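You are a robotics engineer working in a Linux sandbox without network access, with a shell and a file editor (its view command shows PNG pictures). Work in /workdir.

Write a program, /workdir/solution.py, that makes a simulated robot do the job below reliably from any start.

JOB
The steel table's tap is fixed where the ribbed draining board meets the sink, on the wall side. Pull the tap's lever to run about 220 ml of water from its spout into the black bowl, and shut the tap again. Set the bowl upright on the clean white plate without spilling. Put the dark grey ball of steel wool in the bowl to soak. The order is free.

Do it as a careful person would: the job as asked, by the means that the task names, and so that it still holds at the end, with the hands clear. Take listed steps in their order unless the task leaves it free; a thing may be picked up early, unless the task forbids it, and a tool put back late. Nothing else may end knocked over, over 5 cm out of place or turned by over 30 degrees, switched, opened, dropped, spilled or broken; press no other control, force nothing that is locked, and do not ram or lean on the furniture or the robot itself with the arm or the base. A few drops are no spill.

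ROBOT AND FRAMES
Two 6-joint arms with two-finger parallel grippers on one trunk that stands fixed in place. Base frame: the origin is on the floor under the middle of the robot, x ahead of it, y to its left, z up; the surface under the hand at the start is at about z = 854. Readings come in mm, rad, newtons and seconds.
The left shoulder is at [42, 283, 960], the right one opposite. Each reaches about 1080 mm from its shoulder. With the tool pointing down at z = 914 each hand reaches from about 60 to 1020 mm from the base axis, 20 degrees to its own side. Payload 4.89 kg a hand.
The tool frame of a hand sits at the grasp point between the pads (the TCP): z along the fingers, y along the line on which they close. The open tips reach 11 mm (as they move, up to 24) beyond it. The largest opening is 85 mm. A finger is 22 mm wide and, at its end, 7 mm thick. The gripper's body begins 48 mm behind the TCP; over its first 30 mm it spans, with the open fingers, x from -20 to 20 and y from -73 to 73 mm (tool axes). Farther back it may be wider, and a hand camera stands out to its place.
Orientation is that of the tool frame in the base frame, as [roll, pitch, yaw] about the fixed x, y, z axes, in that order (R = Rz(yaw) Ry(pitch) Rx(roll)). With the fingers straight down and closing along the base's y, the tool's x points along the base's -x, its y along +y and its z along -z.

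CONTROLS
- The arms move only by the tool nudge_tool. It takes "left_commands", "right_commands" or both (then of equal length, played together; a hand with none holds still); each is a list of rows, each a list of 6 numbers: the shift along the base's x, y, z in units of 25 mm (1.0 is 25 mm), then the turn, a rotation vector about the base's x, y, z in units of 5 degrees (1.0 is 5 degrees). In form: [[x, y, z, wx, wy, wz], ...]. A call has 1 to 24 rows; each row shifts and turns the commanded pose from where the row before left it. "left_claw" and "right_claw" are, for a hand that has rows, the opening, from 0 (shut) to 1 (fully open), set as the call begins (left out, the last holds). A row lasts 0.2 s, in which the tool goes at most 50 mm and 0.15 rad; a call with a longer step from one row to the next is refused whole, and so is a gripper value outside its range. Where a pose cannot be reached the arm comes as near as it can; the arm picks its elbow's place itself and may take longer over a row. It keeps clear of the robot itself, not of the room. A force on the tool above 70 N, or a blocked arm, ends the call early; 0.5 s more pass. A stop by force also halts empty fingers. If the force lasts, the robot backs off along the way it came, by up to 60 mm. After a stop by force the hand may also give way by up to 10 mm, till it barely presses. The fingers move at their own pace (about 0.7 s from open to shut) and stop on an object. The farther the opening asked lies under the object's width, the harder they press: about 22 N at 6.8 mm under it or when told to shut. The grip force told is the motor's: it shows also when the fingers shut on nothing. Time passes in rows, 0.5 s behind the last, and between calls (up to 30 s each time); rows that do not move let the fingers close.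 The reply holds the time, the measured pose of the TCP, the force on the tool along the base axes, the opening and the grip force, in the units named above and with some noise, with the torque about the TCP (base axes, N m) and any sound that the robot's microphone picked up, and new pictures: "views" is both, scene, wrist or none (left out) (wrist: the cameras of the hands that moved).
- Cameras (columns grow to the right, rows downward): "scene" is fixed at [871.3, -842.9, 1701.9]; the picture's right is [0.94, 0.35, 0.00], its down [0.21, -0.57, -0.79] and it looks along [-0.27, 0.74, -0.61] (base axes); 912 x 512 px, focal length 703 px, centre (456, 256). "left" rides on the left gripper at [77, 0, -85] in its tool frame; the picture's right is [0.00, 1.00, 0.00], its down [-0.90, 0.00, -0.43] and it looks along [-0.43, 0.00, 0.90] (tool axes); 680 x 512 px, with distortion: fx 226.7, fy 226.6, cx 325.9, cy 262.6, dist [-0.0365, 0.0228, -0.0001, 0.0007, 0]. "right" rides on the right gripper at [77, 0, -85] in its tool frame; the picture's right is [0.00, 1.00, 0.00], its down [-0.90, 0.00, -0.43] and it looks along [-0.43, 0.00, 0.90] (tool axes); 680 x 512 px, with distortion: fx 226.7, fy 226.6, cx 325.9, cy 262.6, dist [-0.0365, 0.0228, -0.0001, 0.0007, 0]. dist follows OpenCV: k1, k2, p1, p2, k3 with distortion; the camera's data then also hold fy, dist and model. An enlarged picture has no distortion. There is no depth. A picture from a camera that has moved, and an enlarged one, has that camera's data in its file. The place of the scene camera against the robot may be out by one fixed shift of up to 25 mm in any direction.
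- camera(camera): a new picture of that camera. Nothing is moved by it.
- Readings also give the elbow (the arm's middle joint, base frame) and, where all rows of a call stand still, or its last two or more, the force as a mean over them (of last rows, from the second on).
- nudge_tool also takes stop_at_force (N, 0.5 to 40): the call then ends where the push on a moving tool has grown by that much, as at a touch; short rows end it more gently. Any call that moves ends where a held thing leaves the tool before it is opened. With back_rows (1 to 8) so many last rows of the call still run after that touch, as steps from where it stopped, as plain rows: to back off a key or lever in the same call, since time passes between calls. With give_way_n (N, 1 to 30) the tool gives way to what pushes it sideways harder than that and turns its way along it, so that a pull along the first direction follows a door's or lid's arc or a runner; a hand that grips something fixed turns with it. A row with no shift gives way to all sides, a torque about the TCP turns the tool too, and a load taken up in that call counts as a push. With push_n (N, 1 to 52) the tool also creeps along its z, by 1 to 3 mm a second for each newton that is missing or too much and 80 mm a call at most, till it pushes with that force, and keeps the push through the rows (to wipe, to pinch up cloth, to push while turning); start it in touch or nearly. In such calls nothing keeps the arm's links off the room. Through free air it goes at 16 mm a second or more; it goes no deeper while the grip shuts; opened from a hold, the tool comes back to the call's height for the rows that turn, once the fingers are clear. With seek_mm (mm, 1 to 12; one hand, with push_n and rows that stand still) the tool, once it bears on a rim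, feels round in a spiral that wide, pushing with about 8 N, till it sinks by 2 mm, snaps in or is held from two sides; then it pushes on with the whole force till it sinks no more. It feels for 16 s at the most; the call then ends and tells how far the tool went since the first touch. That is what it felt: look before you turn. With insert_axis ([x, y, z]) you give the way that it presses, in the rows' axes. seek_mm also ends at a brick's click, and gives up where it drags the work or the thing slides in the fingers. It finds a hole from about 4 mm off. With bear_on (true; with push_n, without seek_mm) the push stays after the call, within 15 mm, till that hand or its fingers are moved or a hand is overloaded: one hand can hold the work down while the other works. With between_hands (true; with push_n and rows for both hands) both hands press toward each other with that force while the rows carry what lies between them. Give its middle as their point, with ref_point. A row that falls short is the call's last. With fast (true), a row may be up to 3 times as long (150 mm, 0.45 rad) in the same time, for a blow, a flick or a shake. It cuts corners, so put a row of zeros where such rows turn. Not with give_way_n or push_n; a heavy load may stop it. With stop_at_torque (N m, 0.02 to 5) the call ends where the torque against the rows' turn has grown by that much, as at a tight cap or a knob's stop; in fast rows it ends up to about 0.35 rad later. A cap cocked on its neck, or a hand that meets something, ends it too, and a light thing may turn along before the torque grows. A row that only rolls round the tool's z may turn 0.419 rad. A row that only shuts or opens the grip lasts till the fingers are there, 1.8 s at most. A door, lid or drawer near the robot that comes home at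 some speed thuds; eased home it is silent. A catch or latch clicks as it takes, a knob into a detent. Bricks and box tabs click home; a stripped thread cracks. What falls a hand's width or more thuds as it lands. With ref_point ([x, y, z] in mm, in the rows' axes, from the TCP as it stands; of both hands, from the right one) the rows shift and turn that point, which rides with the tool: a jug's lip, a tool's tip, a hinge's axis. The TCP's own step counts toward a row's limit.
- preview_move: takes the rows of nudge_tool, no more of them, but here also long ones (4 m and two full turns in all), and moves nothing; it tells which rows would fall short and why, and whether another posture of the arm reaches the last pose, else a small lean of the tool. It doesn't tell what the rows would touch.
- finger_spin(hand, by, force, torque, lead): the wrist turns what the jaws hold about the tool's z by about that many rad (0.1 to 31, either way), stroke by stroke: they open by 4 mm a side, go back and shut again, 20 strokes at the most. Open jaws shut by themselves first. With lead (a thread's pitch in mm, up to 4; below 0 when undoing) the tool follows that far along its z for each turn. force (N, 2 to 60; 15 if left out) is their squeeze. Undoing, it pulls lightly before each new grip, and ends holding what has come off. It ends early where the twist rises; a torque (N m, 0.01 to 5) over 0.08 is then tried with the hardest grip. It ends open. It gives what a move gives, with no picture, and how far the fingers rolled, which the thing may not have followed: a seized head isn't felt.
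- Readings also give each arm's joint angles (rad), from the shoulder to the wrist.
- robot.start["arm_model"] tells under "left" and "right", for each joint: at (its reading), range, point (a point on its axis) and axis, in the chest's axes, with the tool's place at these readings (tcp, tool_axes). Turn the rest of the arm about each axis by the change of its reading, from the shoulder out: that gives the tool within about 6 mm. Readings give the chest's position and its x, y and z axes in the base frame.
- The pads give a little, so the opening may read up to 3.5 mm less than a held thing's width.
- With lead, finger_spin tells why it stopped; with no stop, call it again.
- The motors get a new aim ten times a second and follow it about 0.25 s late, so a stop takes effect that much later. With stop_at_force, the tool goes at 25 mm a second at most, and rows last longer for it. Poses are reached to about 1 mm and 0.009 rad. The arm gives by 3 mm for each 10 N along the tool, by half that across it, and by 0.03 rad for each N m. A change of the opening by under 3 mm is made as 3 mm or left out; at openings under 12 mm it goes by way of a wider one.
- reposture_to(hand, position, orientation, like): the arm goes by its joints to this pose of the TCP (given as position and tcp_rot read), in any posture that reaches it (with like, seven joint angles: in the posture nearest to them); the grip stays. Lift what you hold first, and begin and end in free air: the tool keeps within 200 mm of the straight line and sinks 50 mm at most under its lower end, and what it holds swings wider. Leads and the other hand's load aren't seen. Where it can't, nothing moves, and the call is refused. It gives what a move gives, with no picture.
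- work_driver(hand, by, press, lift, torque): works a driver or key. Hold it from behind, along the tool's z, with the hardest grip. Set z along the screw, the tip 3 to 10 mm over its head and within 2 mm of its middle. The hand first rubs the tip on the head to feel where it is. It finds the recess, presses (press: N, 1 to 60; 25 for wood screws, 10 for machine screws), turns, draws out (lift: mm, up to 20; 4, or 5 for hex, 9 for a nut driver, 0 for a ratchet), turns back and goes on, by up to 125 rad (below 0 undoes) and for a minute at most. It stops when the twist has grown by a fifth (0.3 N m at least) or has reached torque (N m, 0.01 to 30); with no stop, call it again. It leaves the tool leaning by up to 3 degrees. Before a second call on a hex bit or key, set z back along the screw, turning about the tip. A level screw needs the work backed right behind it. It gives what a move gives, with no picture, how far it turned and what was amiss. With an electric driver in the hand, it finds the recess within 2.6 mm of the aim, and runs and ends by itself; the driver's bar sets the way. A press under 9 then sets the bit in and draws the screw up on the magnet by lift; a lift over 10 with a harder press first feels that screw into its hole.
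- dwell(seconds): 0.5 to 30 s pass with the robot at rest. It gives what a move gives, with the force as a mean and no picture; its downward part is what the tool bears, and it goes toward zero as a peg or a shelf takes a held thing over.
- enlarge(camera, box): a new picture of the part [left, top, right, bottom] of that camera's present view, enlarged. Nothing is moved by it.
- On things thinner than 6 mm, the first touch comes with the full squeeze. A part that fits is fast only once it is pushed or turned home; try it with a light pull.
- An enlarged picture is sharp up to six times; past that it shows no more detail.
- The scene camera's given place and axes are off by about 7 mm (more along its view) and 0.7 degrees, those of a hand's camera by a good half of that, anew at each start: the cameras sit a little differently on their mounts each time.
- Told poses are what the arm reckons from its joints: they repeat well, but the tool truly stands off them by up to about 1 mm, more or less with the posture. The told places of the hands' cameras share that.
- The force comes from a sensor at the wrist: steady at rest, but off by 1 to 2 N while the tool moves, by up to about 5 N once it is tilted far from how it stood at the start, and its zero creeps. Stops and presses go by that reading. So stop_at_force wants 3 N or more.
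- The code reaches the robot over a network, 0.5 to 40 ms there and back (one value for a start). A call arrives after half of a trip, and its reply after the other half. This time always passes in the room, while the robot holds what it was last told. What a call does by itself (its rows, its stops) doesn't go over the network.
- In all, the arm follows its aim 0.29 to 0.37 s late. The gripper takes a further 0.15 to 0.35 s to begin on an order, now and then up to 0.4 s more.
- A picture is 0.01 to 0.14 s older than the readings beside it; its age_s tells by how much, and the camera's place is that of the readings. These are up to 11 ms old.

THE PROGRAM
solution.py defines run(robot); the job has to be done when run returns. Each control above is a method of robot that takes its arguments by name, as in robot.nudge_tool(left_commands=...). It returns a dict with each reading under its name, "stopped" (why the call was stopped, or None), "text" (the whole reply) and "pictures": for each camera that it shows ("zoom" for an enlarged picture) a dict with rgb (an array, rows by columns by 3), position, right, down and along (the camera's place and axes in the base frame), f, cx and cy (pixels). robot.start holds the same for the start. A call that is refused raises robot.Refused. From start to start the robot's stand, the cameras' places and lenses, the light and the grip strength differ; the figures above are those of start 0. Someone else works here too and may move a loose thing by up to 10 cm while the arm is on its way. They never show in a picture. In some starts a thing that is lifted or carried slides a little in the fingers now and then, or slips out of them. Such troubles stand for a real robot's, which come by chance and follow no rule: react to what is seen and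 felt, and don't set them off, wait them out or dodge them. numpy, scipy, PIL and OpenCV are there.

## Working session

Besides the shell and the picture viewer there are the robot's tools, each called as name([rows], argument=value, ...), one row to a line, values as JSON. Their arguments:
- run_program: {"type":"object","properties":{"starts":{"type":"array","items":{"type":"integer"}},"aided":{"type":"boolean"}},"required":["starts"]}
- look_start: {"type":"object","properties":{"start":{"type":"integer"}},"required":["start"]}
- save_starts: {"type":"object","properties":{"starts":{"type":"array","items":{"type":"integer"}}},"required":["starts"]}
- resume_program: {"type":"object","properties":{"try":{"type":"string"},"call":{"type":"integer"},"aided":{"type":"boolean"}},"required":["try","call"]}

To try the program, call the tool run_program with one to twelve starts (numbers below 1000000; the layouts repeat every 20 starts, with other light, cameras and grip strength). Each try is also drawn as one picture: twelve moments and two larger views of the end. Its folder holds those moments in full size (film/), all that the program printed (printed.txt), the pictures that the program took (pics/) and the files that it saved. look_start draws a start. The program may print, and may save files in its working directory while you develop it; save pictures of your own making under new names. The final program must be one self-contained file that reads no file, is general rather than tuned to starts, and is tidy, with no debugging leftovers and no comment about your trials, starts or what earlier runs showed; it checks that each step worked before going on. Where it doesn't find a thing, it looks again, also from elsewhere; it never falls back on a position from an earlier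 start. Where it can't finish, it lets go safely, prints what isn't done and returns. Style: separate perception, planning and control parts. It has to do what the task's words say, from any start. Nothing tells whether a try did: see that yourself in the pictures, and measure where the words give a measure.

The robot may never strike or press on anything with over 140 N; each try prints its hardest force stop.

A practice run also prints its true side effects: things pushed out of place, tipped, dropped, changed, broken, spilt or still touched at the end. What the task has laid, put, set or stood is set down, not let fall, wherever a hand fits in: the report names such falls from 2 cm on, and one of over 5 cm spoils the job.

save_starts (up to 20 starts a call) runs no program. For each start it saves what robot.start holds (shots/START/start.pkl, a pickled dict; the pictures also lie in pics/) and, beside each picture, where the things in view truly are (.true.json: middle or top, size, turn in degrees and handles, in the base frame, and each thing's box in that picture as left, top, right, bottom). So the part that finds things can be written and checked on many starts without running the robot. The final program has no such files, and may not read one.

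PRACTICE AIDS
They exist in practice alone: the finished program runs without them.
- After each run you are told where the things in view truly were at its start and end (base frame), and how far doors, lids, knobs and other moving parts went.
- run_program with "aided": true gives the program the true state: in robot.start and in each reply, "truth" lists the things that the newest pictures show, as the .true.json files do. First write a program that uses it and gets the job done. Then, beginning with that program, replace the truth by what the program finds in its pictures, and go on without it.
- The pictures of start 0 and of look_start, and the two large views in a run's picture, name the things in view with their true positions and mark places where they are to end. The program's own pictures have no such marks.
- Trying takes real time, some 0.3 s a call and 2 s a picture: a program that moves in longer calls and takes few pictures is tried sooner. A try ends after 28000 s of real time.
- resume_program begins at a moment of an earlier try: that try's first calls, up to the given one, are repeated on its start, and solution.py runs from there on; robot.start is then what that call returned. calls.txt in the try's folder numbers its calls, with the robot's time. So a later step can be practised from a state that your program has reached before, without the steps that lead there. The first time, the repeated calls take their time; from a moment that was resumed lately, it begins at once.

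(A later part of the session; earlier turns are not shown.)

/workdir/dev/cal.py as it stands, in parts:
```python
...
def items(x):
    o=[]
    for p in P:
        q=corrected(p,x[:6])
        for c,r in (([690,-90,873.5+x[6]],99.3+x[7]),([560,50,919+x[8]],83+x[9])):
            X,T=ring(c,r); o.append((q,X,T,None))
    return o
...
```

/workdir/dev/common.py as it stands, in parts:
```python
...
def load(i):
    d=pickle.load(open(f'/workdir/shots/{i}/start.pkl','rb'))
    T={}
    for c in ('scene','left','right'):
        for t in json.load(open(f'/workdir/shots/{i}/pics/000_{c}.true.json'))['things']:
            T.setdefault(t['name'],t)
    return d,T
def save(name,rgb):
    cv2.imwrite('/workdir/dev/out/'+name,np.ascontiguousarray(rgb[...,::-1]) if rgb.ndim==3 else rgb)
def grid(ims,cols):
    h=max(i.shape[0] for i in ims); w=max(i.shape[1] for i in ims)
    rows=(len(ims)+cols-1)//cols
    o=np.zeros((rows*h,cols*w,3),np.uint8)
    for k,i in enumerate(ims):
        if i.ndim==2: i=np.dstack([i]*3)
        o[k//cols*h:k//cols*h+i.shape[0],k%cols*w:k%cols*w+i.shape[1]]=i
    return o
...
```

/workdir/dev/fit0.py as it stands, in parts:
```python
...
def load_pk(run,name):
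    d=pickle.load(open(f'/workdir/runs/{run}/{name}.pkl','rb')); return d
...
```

View /workdir/dev/out/a.png

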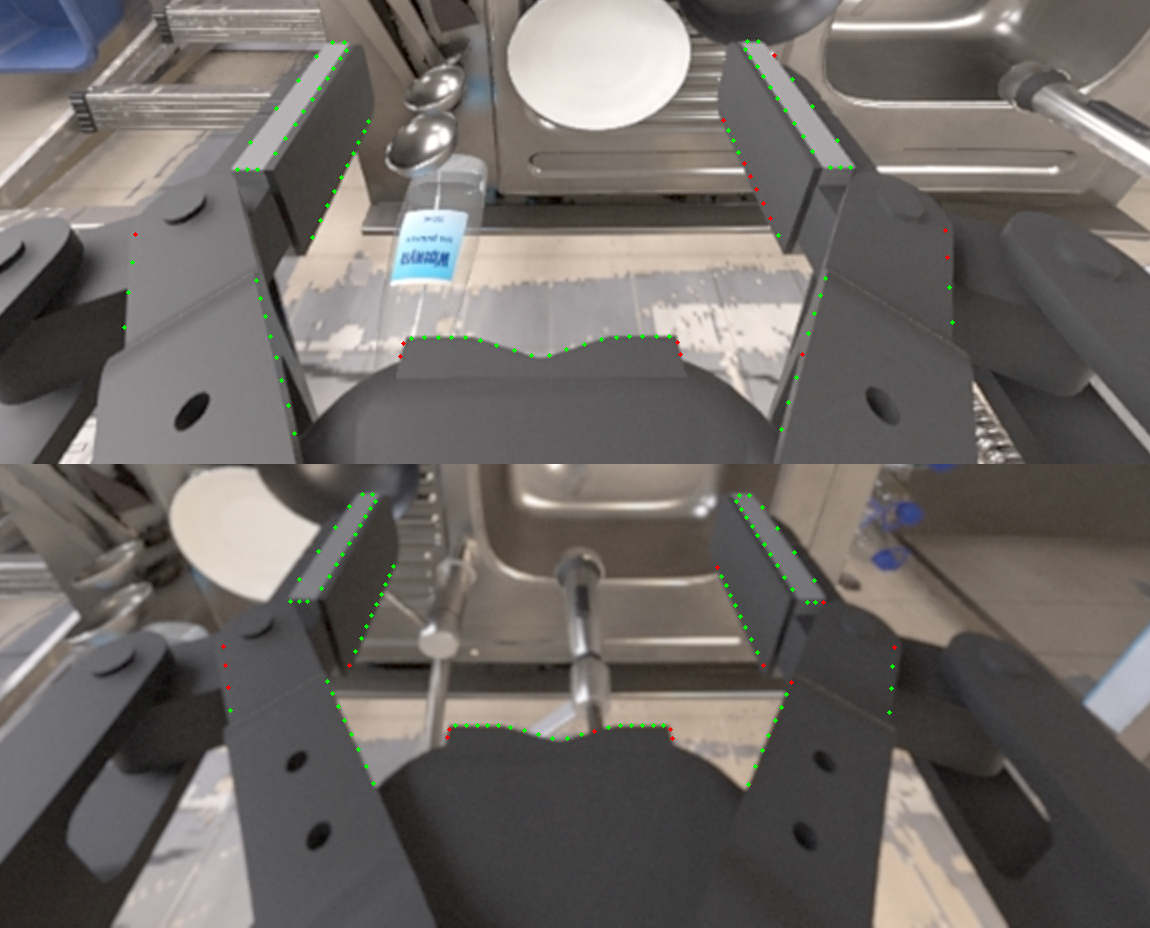

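```bash
cd /workdir; ls; ls dev dev/out | head -100; cat dev/common.py; cat dev/p0.py; cat dev/g2.py
```

```text
dev
pics
runs
shots
solution.py
start0
dev:
cal.py
cal0r.npy
common.py
e1.py
e2.py
e3.py
e4.py
e5.py
fit0.py
g1.py
g2.py
lib0.py
out
p0.py

dev/out:
a.png
b.png
scenes0.png
scenes12.png
scenes18.png
scenes6.png
wr.png
wr2.png
import pickle, json, numpy as np, cv2
def load(i):
    d=pickle.load(open(f'/workdir/shots/{i}/start.pkl','rb'))
    T={}
    for c in ('scene','left','right'):
        for t in json.load(open(f'/workdir/shots/{i}/pics/000_{c}.true.json'))['things']:
            T.setdefault(t['name'],t)
    return d,T
def save(name,rgb):
    cv2.imwrite('/workdir/dev/out/'+name,np.ascontiguousarray(rgb[...,::-1]) if rgb.ndim==3 else rgb)
def grid(ims,cols):
    h=max(i.shape[0] for i in ims); w=max(i.shape[1] for i in ims)
    rows=(len(ims)+cols-1)//cols
    o=np.zeros((rows*h,cols*w,3),np.uint8)
    for k,i in enumerate(ims):
        if i.ndim==2: i=np.dstack([i]*3)
        o[k//cols*h:k//cols*h+i.shape[0],k%cols*w:k%cols*w+i.shape[1]]=i
    return o
np.set_printoptions(precision=2,suppress=True,linewidth=150)
def proj(p,X):
    X=np.asarray(X,float)-p['position']
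    z=X@p['along']; x=X@p['right']/z; y=X@p['down']/z
    d=p.get('dist')
    if d is not None:
        k1,k2,p1,p2,k3=d; r2=x*x+y*y; g=1+k1*r2+k2*r2*r2+k3*r2**3
        x,y=x*g+2*p1*x*y+p2*(r2+2*x*x),y*g+p1*(r2+2*y*y)+2*p2*x*y
    return np.stack([p['f']*x+p['cx'],p.get('fy',p['f'])*y+p['cy']],-1)
def ray(p,uv):
    uv=np.asarray(uv,float).reshape(-1,2)
    K=np.array([[p['f'],0,p['cx']],[0,p.get('fy',p['f']),p['cy']],[0,0,1]])
    n=cv2.undistortPoints(uv[:,None],K,np.asarray(p.get('dist',np.zeros(5))))[:,0]
    d=n[:,:1]*p['right']+n[:,1:]*p['down']+p['along']
    return d/np.linalg.norm(d,axis=1,keepdims=True)
def onz(p,uv,z):
    d=ray(p,uv); return p['position']+d*((z-p['position'][2])/d[:,2])[:,None]
def circ(c,r,n=90):
    a=np.linspace(0,2*np.pi,n,endpoint=False); return np.array(c,float)+r*np.stack([np.cos(a),np.sin(a),0*a],1)
def dots(im,uv,col=(255,0,0),s=1,r=1):
    for u,v in np.reshape(uv,(-1,2)):
        if abs(u)<1e4 and abs(v)<1e4: cv2.circle(im,(int(round((u+.5)*s-.5)),int(round((v+.5)*s-.5))),r,col,-1)
def pk(run,name): return pickle.load(open(f'/workdir/runs/{run}/{name}.pkl','rb'))['pic']
def gam(im,g=0.6): return (255*(im/255.)**g).astype(np.uint8)
from collections import namedtuple
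import cv2
import numpy as np
from scipy.spatial.transform import Rotation

UP = np.array([0.0, 0.0, 1.0])
Pose = namedtuple("Pose", "at axes")
Outline = namedtuple("Outline", "points tangents polarity")

def unit(v):
    v = np.asarray(v, float)
    return v / np.linalg.norm(v, axis=-1, keepdims=True)

def turn(rotvec):
    return Rotation.from_rotvec(rotvec).as_matrix()

def sample(image, pixels):
    flat = pixels.reshape(-1, 2).astype(np.float32)
    rows = np.pad(flat, ((0, -len(flat) % 1024), (0, 0))).reshape(-1, 1024, 2)
    values = cv2.remap(image, rows, None, cv2.INTER_LINEAR)
    return values.reshape(-1, *image.shape[2:])[:len(flat)].reshape(*pixels.shape[:-1], *image.shape[2:])

class View:
    def __init__(self, picture, pose):
        self.picture, self.pose = picture, pose
        self.grey = picture["rgb"].astype(np.float32).mean(axis=2)
        self.clear = np.ones_like(self.grey)
        self._slopes = {}
    def project(self, points):
        p = self.picture
        local = (points - self.pose.at) @ self.pose.axes
        depth = np.maximum(local[..., 2], 1e-3)
        x, y = local[..., 0] / depth, local[..., 1] / depth
        x = np.where(depth > 20, x, 9.0).clip(-9, 9); y = y.clip(-9, 9)
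        k1, k2, p1, p2, k3 = p.get("dist", np.zeros(5))
        r2 = x * x + y * y
        gain = 1 + r2 * (k1 + r2 * (k2 + r2 * k3))
        u = x * gain + 2 * p1 * x * y + p2 * (r2 + 2 * x * x)
        v = y * gain + 2 * p2 * x * y + p1 * (r2 + 2 * y * y)
        return np.stack([p["f"] * u + p["cx"], p.get("fy", p["f"]) * v + p["cy"]], -1)
    def slopes(self, blur):
        if blur not in self._slopes:
            soft = cv2.GaussianBlur(self.grey, (0, 0), blur)
            slope = np.dstack(np.gradient(soft)[::-1])
            around = cv2.GaussianBlur(np.linalg.norm(slope, axis=2), (0, 0), 2 * blur + 1)
            self._slopes[blur] = (slope * (self.clear / (2.5 * around + 1.0 / blur))[..., None]).astype(np.float32)
        return self._slopes[blur]
    def support(self, outline, blur):
        pixels = self.project(outline.points)
        along = self.project(outline.points + outline.tangents) - pixels
        along /= np.linalg.norm(along, axis=-1, keepdims=True) + 1e-9
        slope = sample(self.slopes(blur), pixels)
        across = slope[..., 1] * along[..., 0] - slope[..., 0] * along[..., 1]
        across = np.where(outline.polarity == 0, np.abs(across), across * outline.polarity)
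        return np.maximum(across, 0) - np.abs((slope * along).sum(-1))

def maximise(score, start, spread, blurs, tries=300):
    random = np.random.default_rng(0)
    middle, scatter = np.array(start, float), np.diag(np.square(spread, dtype=float))
    for blur in blurs:
        for _ in range(4):
            trials = random.multivariate_normal(middle, scatter, tries)
            best = trials[np.argsort(-score(trials, blur))[:tries // 10]]
            scatter = 0.2 * scatter + (best - middle).T @ (best - middle) / len(best) * 0.8
            middle = best.mean(axis=0)
    return middle, float(score(middle[None], blurs[-1])[0])

CAMERA_MOUNT = Pose(np.array([77.0, 0.0, -85.0]), np.column_stack([[0,1,0],[-0.9028,0,-0.4301],[-0.4301,0,0.9028]]))
from common import *
from p0 import *
import sys,time
# edges of the open gripper on its +y side: from, to, polarity
def gripper_outline(E):
    P,T,S=[],[],[]
    for a,b,s,n in E:
        a=np.array(a,float);b=np.array(b,float)
        for m in (1,-1):
            M=np.array([1,m,1]); k=(np.arange(n)+.5)/n
            P.append((a+k[:,None]*(b-a))*M); T.append(np.tile(unit(b-a)*M*.5,(n,1))); S.append(np.full(n,s*m))
    return Outline(np.concatenate(P),np.concatenate(T),np.concatenate(S))
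E=[((11,42.7,-27),(11,42.7,4),1,10),((11,48.0,-27),(11,48.0,4),0,4),((11,43,-28.6),(11,47.5,-28.6),-1,3),((11,43,5.1),(11,48,5.1),0,2),
   ((-11,42.4,-26),(-11,42.4,6),-1,10),((19.5,29.8,-48.7),(19.5,18.5,-61.5),0,8),
   ((17.5,6.6,-53.6),(17.5,13,-53.6),-1,5),((17.5,0,-55.2),(17.5,6.6,-53.6),-1,4),((17.5,13,-53.6),(17.5,13,-55.5),1,2),
   ((19.5,46.5,-43),(19.5,37.7,-54.7),0,4)]
def calibrate(pic,O,rotw=0.004):
    v=View(pic,Pose(np.zeros(3),np.eye(3)))
    def mount(x): return CAMERA_MOUNT.at+x[:,:3]@CAMERA_MOUNT.axes.T, CAMERA_MOUNT.axes@turn(np.radians(x[:,3:]))
    def score(x,blur):
        at,ax=mount(x)
        return v.support(Outline((O.points-at[:,None])@ax,O.tangents@ax,O.polarity),blur).mean(1)-rotw*(x[:,3:]**2).sum(1)/0.16
    x,s=maximise(score,np.zeros(6),[4,4,6,.3,.3,.3],(5,3,1.8,1.2,1.2),600)
    at,ax=mount(x[None]); return Pose(at[0],ax[0]),x,s
if __name__=='__main__':
  O=gripper_outline(E); ims=[]; X=[]
  for i in range(20):
    d,T=load(i)
    for h in ('left','right'):
        t0=time.time(); m,x,s=calibrate(d['pictures'][h],O); X.append(x)
        if i<8 or s<.45: print(i,h,x,round(s,2),round(time.time()-t0,2))
        if (i,h) in ((0,'right'),(4,'left')):
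            v=View(d['pictures'][h],m); im=cv2.resize(gam(v.picture['rgb']),None,fx=2,fy=2,interpolation=cv2.INTER_CUBIC); su=v.support(O,1.2)
            for uv,q in zip(v.project(O.points),su): dots(im,uv,(0,255,0) if q>.2 else (255,0,0),2,2)
            ims.append(im[560:,100:1250])
  print(np.mean(X,0),np.std(X,0)); save('a.png',grid(ims,1))
```

```bash
cd /workdir; cat dev/lib0.py; cat dev/e3.py; cat dev/fit0.py; ls runs; nproc; python3 -c "import cv2,scipy,numpy;print(cv2.__version__,scipy.__version__,numpy.__version__)"
```

```text
import pickle
import numpy as np, cv2
from scipy.spatial.transform import Rotation as Rot
np.set_printoptions(precision=2,suppress=True,linewidth=150)
def unit(v):
    v=np.asarray(v,float); return v/np.linalg.norm(v)
def frame(z,y):
    z=unit(z); y=np.asarray(y,float); y=unit(y-z*(y@z)); return np.column_stack([np.cross(y,z),y,z])
DOWN=frame([0,0,-1],[0,1,0])
class Bot:
    def __init__(s,robot):
        s.r=robot; s.last=robot.start; s.n=0; s.truth={}; s.prev={}; s.note(robot.start)
    def note(s,rep):
        if 'left_position' in rep: s.last=rep
        tr=rep.get('truth')
        if tr:
            if isinstance(tr,dict): tr=tr.get('things',tr)
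            for t in tr:
                n=t['name']
                if n in ('plastic bowl','side plate','steel scourer') and 'left_position' in rep:
                    h='right' if n=='steel scourer' else 'left'
                    p,R=s.pose(h); c=np.array(t['centre']); rel=R.T@(c-p)
                    if n in s.prev:
                        c0,r0=s.prev[n]
                        if np.linalg.norm(c-c0)>3 and np.linalg.norm(rel-r0)>3: print('EVENT',rep['time'],n,c0,'->',c,'rel',r0,'->',rel,'tilt',t['tilt'],'open',rep[h+'_opening'])
                    s.prev[n]=(c,rel)
                s.truth[n]=t
        return rep
    def pose(s,h):
        return np.array(s.last[h+'_position']),Rot.from_euler('xyz',s.last[h+'_tcp_rot']).as_matrix()
    def rows(s,h,p,R,n=None,speed=30,turn=0.1):
        p0,R0=s.pose(h)
        p=p0 if p is None else np.asarray(p,float); R=R0 if R is None else R
        d=p-p0; w=Rot.from_matrix(R@R0.T).as_rotvec()
        if n is None: n=int(max(2,np.ceil(1.5*np.linalg.norm(d)/speed),np.ceil(1.5*np.linalg.norm(w)/turn)))
        t=np.linspace(0,1,n+1); f=np.diff(t*t*(3-2*t))
        return [list(np.r_[d*k/25,np.degrees(w)*k/5]) for k in f]
    def go(s,h,p=None,R=None,claw=None,n=None,speed=40,turn=0.13,**kw):
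        rows=s.rows(h,p,R,n,speed,turn)
        for i in range(0,len(rows),24):
            a={h+'_commands':rows[i:i+24]}
            if claw is not None: a[h+'_claw']=claw
            rep=s.note(s.r.nudge_tool(**a,**kw))
            if rep['stopped']: print('STOP',rep['stopped']); break
        return rep
    def still(s,h,n=3,claw=None,**kw):
        a={h+'_commands':[[0]*6]*n}
        if claw is not None: a[h+'_claw']=claw
        return s.note(s.r.nudge_tool(**a,**kw))
    def show(s,h,tag=''):
        l=s.last; print(tag,'t',l['time'],h,l[h+'_position'],l[h+'_tcp_rot'],'F',l[h+'_force'],'T',l[h+'_wrist_torque'],'open',l[h+'_opening'],l[h+'_grasp_force'],l['stopped'])
    def pic(s,cam,name=None):
        rep=s.note(s.r.camera(camera=cam)); p=rep['pictures'][cam]
        if name: pickle.dump(dict(pic=p,rd={k:v for k,v in s.last.items() if k not in('pictures',)}),open(name+'.pkl','wb'))
        return p
    def zoom(s,cam,box,name=None):
        rep=s.r.enlarge(camera=cam,box=[int(b) for b in box]); p=rep['pictures']['zoom']
        if name: pickle.dump(dict(pic=p,rd={k:v for k,v in s.last.items() if k not in('pictures',)}),open(name+'.pkl','wb'))
        return p
Z=np.array([0,0,1.])
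NAMES=('plastic bowl','side plate','steel scourer')
def look(b,cam,name):
    old={n:b.truth[n]['centre'] for n in NAMES if n in b.truth}
    rep=b.note(b.r.camera(camera=cam)); p=rep['pictures'][cam]
    pickle.dump(dict(pic=p,truth=dict(b.truth),fresh=[t['name'] for t in (rep['truth'] if isinstance(rep['truth'],list) else rep['truth']['things'])],rd={k:v for k,v in b.last.items() if k not in('pictures','truth')}),open(name+'.pkl','wb'))
    for n in NAMES:
        if n in old and np.linalg.norm(np.subtract(old[n],b.truth[n]['centre']))>2: print('  ',name,b.last['time'],n,old[n],'->',b.truth[n]['centre'],'tilt',b.truth[n]['tilt'])
def C(b,n): return np.array(b.truth[n]['centre'])
def weigh(b,h='left',s=1.0):
    return -b.note(b.r.dwell(seconds=s))[h+'_mean force'][2]
def run(robot):
    b=Bot(robot); T=b.truth
    off=C(b,'plastic bowl')-[560,50,887]
    tilt=frame([np.sin(.7),0,-np.cos(.7)],[0,1,0])
    for h in ('left','right'):
        b.go(h,b.pose(h)[0]+[-20,0,0],tilt); look(b,h,'tilt_'+h)
    P=off+[768,145,939.]; H=off+[703,102,955.]; ax=unit([-.55,.83,0]); ld=unit([-.83,-.55,0])
    b.go('left',off+[440,330,1180])
    b.go('right',off+[620,-60,1130],DOWN); look(b,'right','board')
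    b.go('right',off+[470,-260,1150],DOWN)
    az=np.radians(150); rad=np.array([np.cos(az),np.sin(az),0]); sl=np.radians(22)
    z=-rad*np.sin(sl)-Z*np.cos(sl); R=frame(z,rad)
    for k in range(4):
        c=C(b,'plastic bowl'); g=np.array([c[0],c[1],919])+rad*82+z*6
        b.go('left',g-z*100+[0,0,40],R,claw=0.5); look(b,'left','bowl_far%d'%k)
        b.go('left',g-z*55); look(b,'left','bowl_near%d'%k)
        if np.linalg.norm(C(b,'plastic bowl')-c)<3: break
    b.go('left',g,speed=15); w0=weigh(b); look(b,'left','bowl_at')
    b.still('left',5,claw=0); b.show('left','shut')
    b.go('left',g+Z*15,n=5); w1=weigh(b); print('bowl weight',w1-w0); look(b,'left','held')
    sp=off+[652,288,0]
    g2=g+Z*15+np.r_[sp[:2]-c[:2],0]
    b.go('left',g2+[-60,-20,0],speed=25); b.show('left','near')
    b.go('left',g2,speed=15); look(b,'left','under'); b.show('left','under')
    if b.last['left_opening']<1.5: print('LOST'); look(b,'scene','lost'); return
    zt=-ld*np.sin(0.6)-Z*np.cos(0.6); Rl=frame(zt,ax)
    tcp=H-zt*12
    b.go('right',tcp-zt*100,Rl,claw=0.4); look(b,'right','prelever')
    b.go('right',tcp,speed=15)
    b.still('right',5,claw=0); w1=weigh(b,s=2)
    def turn(deg,n=2):
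        p,_=b.pose('right')
        r=b.note(robot.nudge_tool(right_commands=[[0,0,0]+list(ax*deg/5/n)]*n,ref_point=list(P-p)))
    turn(7); log=[]
    for k in range(30):
        w=weigh(b,s=.5)-w1; log.append(round(w,2))
        if w>1.85: break
    turn(-8); b.show('right','shut'); print(log,'final',weigh(b,s=2)-w1)
    look(b,'left','full')
    b.still('right',3,claw=0.4); b.go('right',tcp-zt*100,speed=25)
    b.go('right',off+[600,-200,1130],DOWN,claw=1); look(b,'right','plate_far')
    b.go('right',off+[560,-330,1150],DOWN)
    b.go('left',g2+[-90,-20,0],speed=15); b.show('left','out')
    for k in range(3):
        pl=C(b,'side plate'); g3=np.r_[pl[:2]+g[:2]-c[:2],g[2]+35]
        if k==0: b.go('left',off+np.r_[[560,50]+g[:2]-c[:2],g[2]+35],speed=20); b.show('left','mid')
        b.go('left',g3,speed=15); b.show('left','over'); look(b,'right','plate_near%d'%k); look(b,'left','over%d'%k)
        if np.linalg.norm(C(b,'side plate')-pl)<3: break
    b.go('left',g3-Z*10,n=4)
    w=weigh(b)
    for k in range(15):
        b.go('left',b.pose('left')[0]-Z*2,n=1); d=w-weigh(b,s=.5); print('down',b.pose('left')[0][2]-g[2],round(d,2))
        if d>2.5: break
    look(b,'left','set')
    b.still('left',4,claw=0.4); b.go('left',b.pose('left')[0]-z*70,speed=20); look(b,'left','released')
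    b.go('left',off+[440,250,1150],DOWN,claw=1)
    Rs=frame([0,0,-1],[0,1,0])
    for k in range(4):
        s=C(b,'steel scourer')
        b.go('right',s+Z*160,Rs,claw=1); look(b,'right','wool_far%d'%k)
        b.go('right',s+Z*60); look(b,'right','wool_near%d'%k)
        if np.linalg.norm(C(b,'steel scourer')-s)<3: break
    b.go('right',s+Z*12,speed=12); b.show('right','at wool'); look(b,'right','wool_at')
    b.still('right',5,claw=0.55); b.show('right','wool shut')
    b.go('right',s+Z*110,speed=20); b.show('right','wool up'); look(b,'right','wool_held')
    c=C(b,'plastic bowl')
    b.go('right',np.r_[c[:2],s[2]+110],speed=25); b.show('right','wool over'); look(b,'right','wool_over')
    c=C(b,'plastic bowl')
    b.go('right',np.r_[c[:2],s[2]+12+16],speed=12); b.show('right','wool in'); look(b,'right','wool_in')
    b.still('right',4,claw=0.88); b.show('right','wool open'); look(b,'right','wool_open')
    b.go('right',np.r_[c[:2],s[2]+160],speed=20); look(b,'right','end')
    b.go('right',off+[470,-260,1150],DOWN)
from common import *
from scipy.spatial.transform import Rotation as Rot
from scipy.optimize import least_squares, minimize
Z=np.array([0,0,1.])
def load_pk(run,name):
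    d=pickle.load(open(f'/workdir/runs/{run}/{name}.pkl','rb')); return d
def tool(rd,h): return np.array(rd[h+'_position']),Rot.from_euler('xyz',rd[h+'_tcp_rot']).as_matrix()
def corrected(p,c):
    """c: shift (camera axes, mm) and rotation (camera axes, deg)"""
    A=np.column_stack([p['right'],p['down'],p['along']]); A=Rot.from_matrix(A).as_matrix()
    B=A@Rot.from_rotvec(np.radians(c[3:6])).as_matrix()
    q=dict(p); q['position']=p['position']+A@c[:3]; q['right'],q['down'],q['along']=B.T; return q
def grads(p,s):
    k=('g',s)
    if k not in p:
        g=cv2.GaussianBlur(p['rgb'].astype(np.float32).mean(2),(0,0),s)
        gx=cv2.Sobel(g,cv2.CV_32F,1,0)/8; gy=cv2.Sobel(g,cv2.CV_32F,0,1)/8
        n=cv2.GaussianBlur(np.hypot(gx,gy),(0,0),2*s+1)+1.0/s
        p[k]=np.dstack([gx/n,gy/n])
    return p[k]
def samp(img,uv):
    uv=uv.astype(np.float32).reshape(1,-1,2); return cv2.remap(img,uv[...,0],uv[...,1],cv2.INTER_LINEAR)[0]
def edge_offsets(p,X,T,rng,s=1.0,sign=None):
    """for each model point: the image normal and the nearest strong edge point"""
    uv=proj(p,X); t=proj(p,X+T*0.5)-uv; t/=np.linalg.norm(t,axis=1,keepdims=True); n=np.stack([-t[:,1],t[:,0]],1)
    ds=np.arange(-rng,rng+.01,.25); P=uv[:,None]+ds[None,:,None]*n[:,None]
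    G=np.concatenate([samp(grads(p,s),P[i:i+100]) for i in range(0,len(P),100)]).reshape(len(X),len(ds),2)
    a=(G*n[:,None]).sum(2); b=(G*t[:,None]).sum(2)
    if sign is None: a=abs(a)
    else: a=np.where(sign[:,None]==0,abs(a),a*sign[:,None])
    sc=(a-abs(b))*np.exp(-.5*(ds/rng)**2)
    k=sc.argmax(1); w=sc.max(1).clip(0,2)
    front=(X-p['position'])@p['along']>20
    return uv+ds[k,None]*n,n,w*front*(k>0)*(k<len(ds)-1)
def ring(c,r,n=120):
    a=np.linspace(0,2*np.pi,n,endpoint=False); return np.array(c,float)+r*np.stack([np.cos(a),np.sin(a),0*a],1),np.stack([-np.sin(a),np.cos(a),0*a],1)
def fit(items,x0,rngs=(8,5,3,2,2),prior=None,s=1.0):
    """items(x) -> list of (pic, X, T, sign)"""
    x=np.array(x0,float)
    for rng in rngs:
        M=[edge_offsets(p,X,T,rng*(p['f']/227)**.7,s,sg) for p,X,T,sg in items(x)]
        def res(y):
            r=[((proj(p,X)-e)*n).sum(1)*w*(227/p['f'])**.5 for (p,X,T,sg),(e,n,w) in zip(items(y),M)]
            if prior is not None: r.append(prior(y))
            return np.concatenate(r)
        o=least_squares(res,x,loss='soft_l1' if rng>3 else 'cauchy',f_scale=rng/4); x=o.x
    return x,np.median(abs(o.fun[o.fun!=0]))
002_start0
003_start0
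004_start1
005_start2
005_start3
005_start4
005_start5
005_start6
005_start7
006_start7
007_start7
008_start7
009_start0
2
4.12.0 1.16.1 2.3.5
```

```bash
cd /workdir/dev; python3 -c "
from common import *
from fit0 import *
ims=[]
for n in ['tilt_left','tilt_right','board','bowl_far0','bowl_near0','bowl_at','held','under','prelever']:
    d=load_pk('005_start4',n); ims.append(d['pic']['rgb'])
save('a.png',grid(ims,3))
ims=[]
for n in ['full','plate_far','plate_near0','over0','set','released','wool_far0','wool_near0','wool_at']:
    d=load_pk('005_start4',n); ims.append(d['pic']['rgb'])
save('b.png',grid(ims,3))
d,T=load(4)
for k,v in T.items(): print(k,{a:b for a,b in v.items() if a not in ('name',)})
print(d.keys()); print({k:v for k,v in d['pictures']['left'].items() if k!='rgb'})
"

```

```text
plastic bowl {'centre': [610.0, -100.0, 887.0], 'size': [166.0, 166.0, 65.0], 'yaw': -90.0, 'tilt': 0, 'foot_top_z': [854.0, 919.0], 'box': [332, 258, 452, 352]}
side plate {'centre': [740.0, -240.0, 864.0], 'size': [200.0, 197.0, 20.0], 'yaw': -90.0, 'tilt': 0, 'foot_top_z': [854.0, 874.0], 'box': [186, 277, 330, 379]}
steel scourer {'centre': [520.0, -290.0, 871.0], 'size': [74.0, 74.0, 35.0], 'yaw': -90.0, 'tilt': 0, 'foot_top_z': [854.0, 889.0], 'box': [325, 218, 371, 254]}
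spray button {'centre': [684.0, 137.0, 1018.0], 'handles': [[679.0, 137.0, 1018.0]], 'moves': 'slides', 'axis': [0.99, 0.1, 0.0], 'now': -0.0, 'shut_open': [0.0, 3.0]}
spray spout {'centre': [771.0, 69.0, 1171.0], 'handles': [[699.0, 139.0, 1026.0]], 'moves': 'turns', 'axis': [0.0, 0.0, 1.0], 'pivot': [852.0, -16.0, 940.0], 'now': -0.0, 'shut_open': [0.0, 75.0], 'box': [252, 109, 517, 440]}
paint flake {'centre': [529.0, -212.0, 856.0], 'size': [36.0, 22.0, 8.0], 'yaw': -69.0, 'tilt': 28, 'foot_top_z': [845.0, 868.0]}
plastic scraper {'centre': [614.0, -421.0, 864.0], 'size': [46.0, 201.0, 28.0], 'yaw': -74.0, 'tilt': 0, 'foot_top_z': [850.0, 878.0], 'box': [203, 207, 293, 282]}
small ladle {'centre': [663.0, -455.0, 883.0], 'size': [68.0, 67.0, 268.0], 'yaw': -72.0, 'tilt': 91, 'foot_top_z': [848.0, 918.0], 'box': [146, 191, 267, 293]}
dict_keys(['stopped', 'text', 'time', 'left_position', 'left_tcp_rot', 'left_force', 'left_wrist_torque', 'left_opening', 'left_grasp_force', 'left_joint angles', 'left_elbow', 'right_position', 'right_tcp_rot', 'right_force', 'right_wrist_torque', 'right_opening', 'right_grasp_force', 'right_joint angles', 'right_elbow', 'chest position', 'chest axes', 'pictures', 'arm_model'])
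{'position': array([ 383.8,  112.1, 1298.7]), 'right': array([-0.,  1., -0.]), 'down': array([0.9 , 0.  , 0.43]), 'along': array([ 0.43, -0.  , -0.9 ]), 'f': 226.7, 'cx': 325.9, 'cy': 262.6, 'fy': 226.6, 'dist': array([-0.04,  0.02, -0.  ,  0.  ,  0.  ]), 'model': 'radial', 'age_s': 0.037}
```

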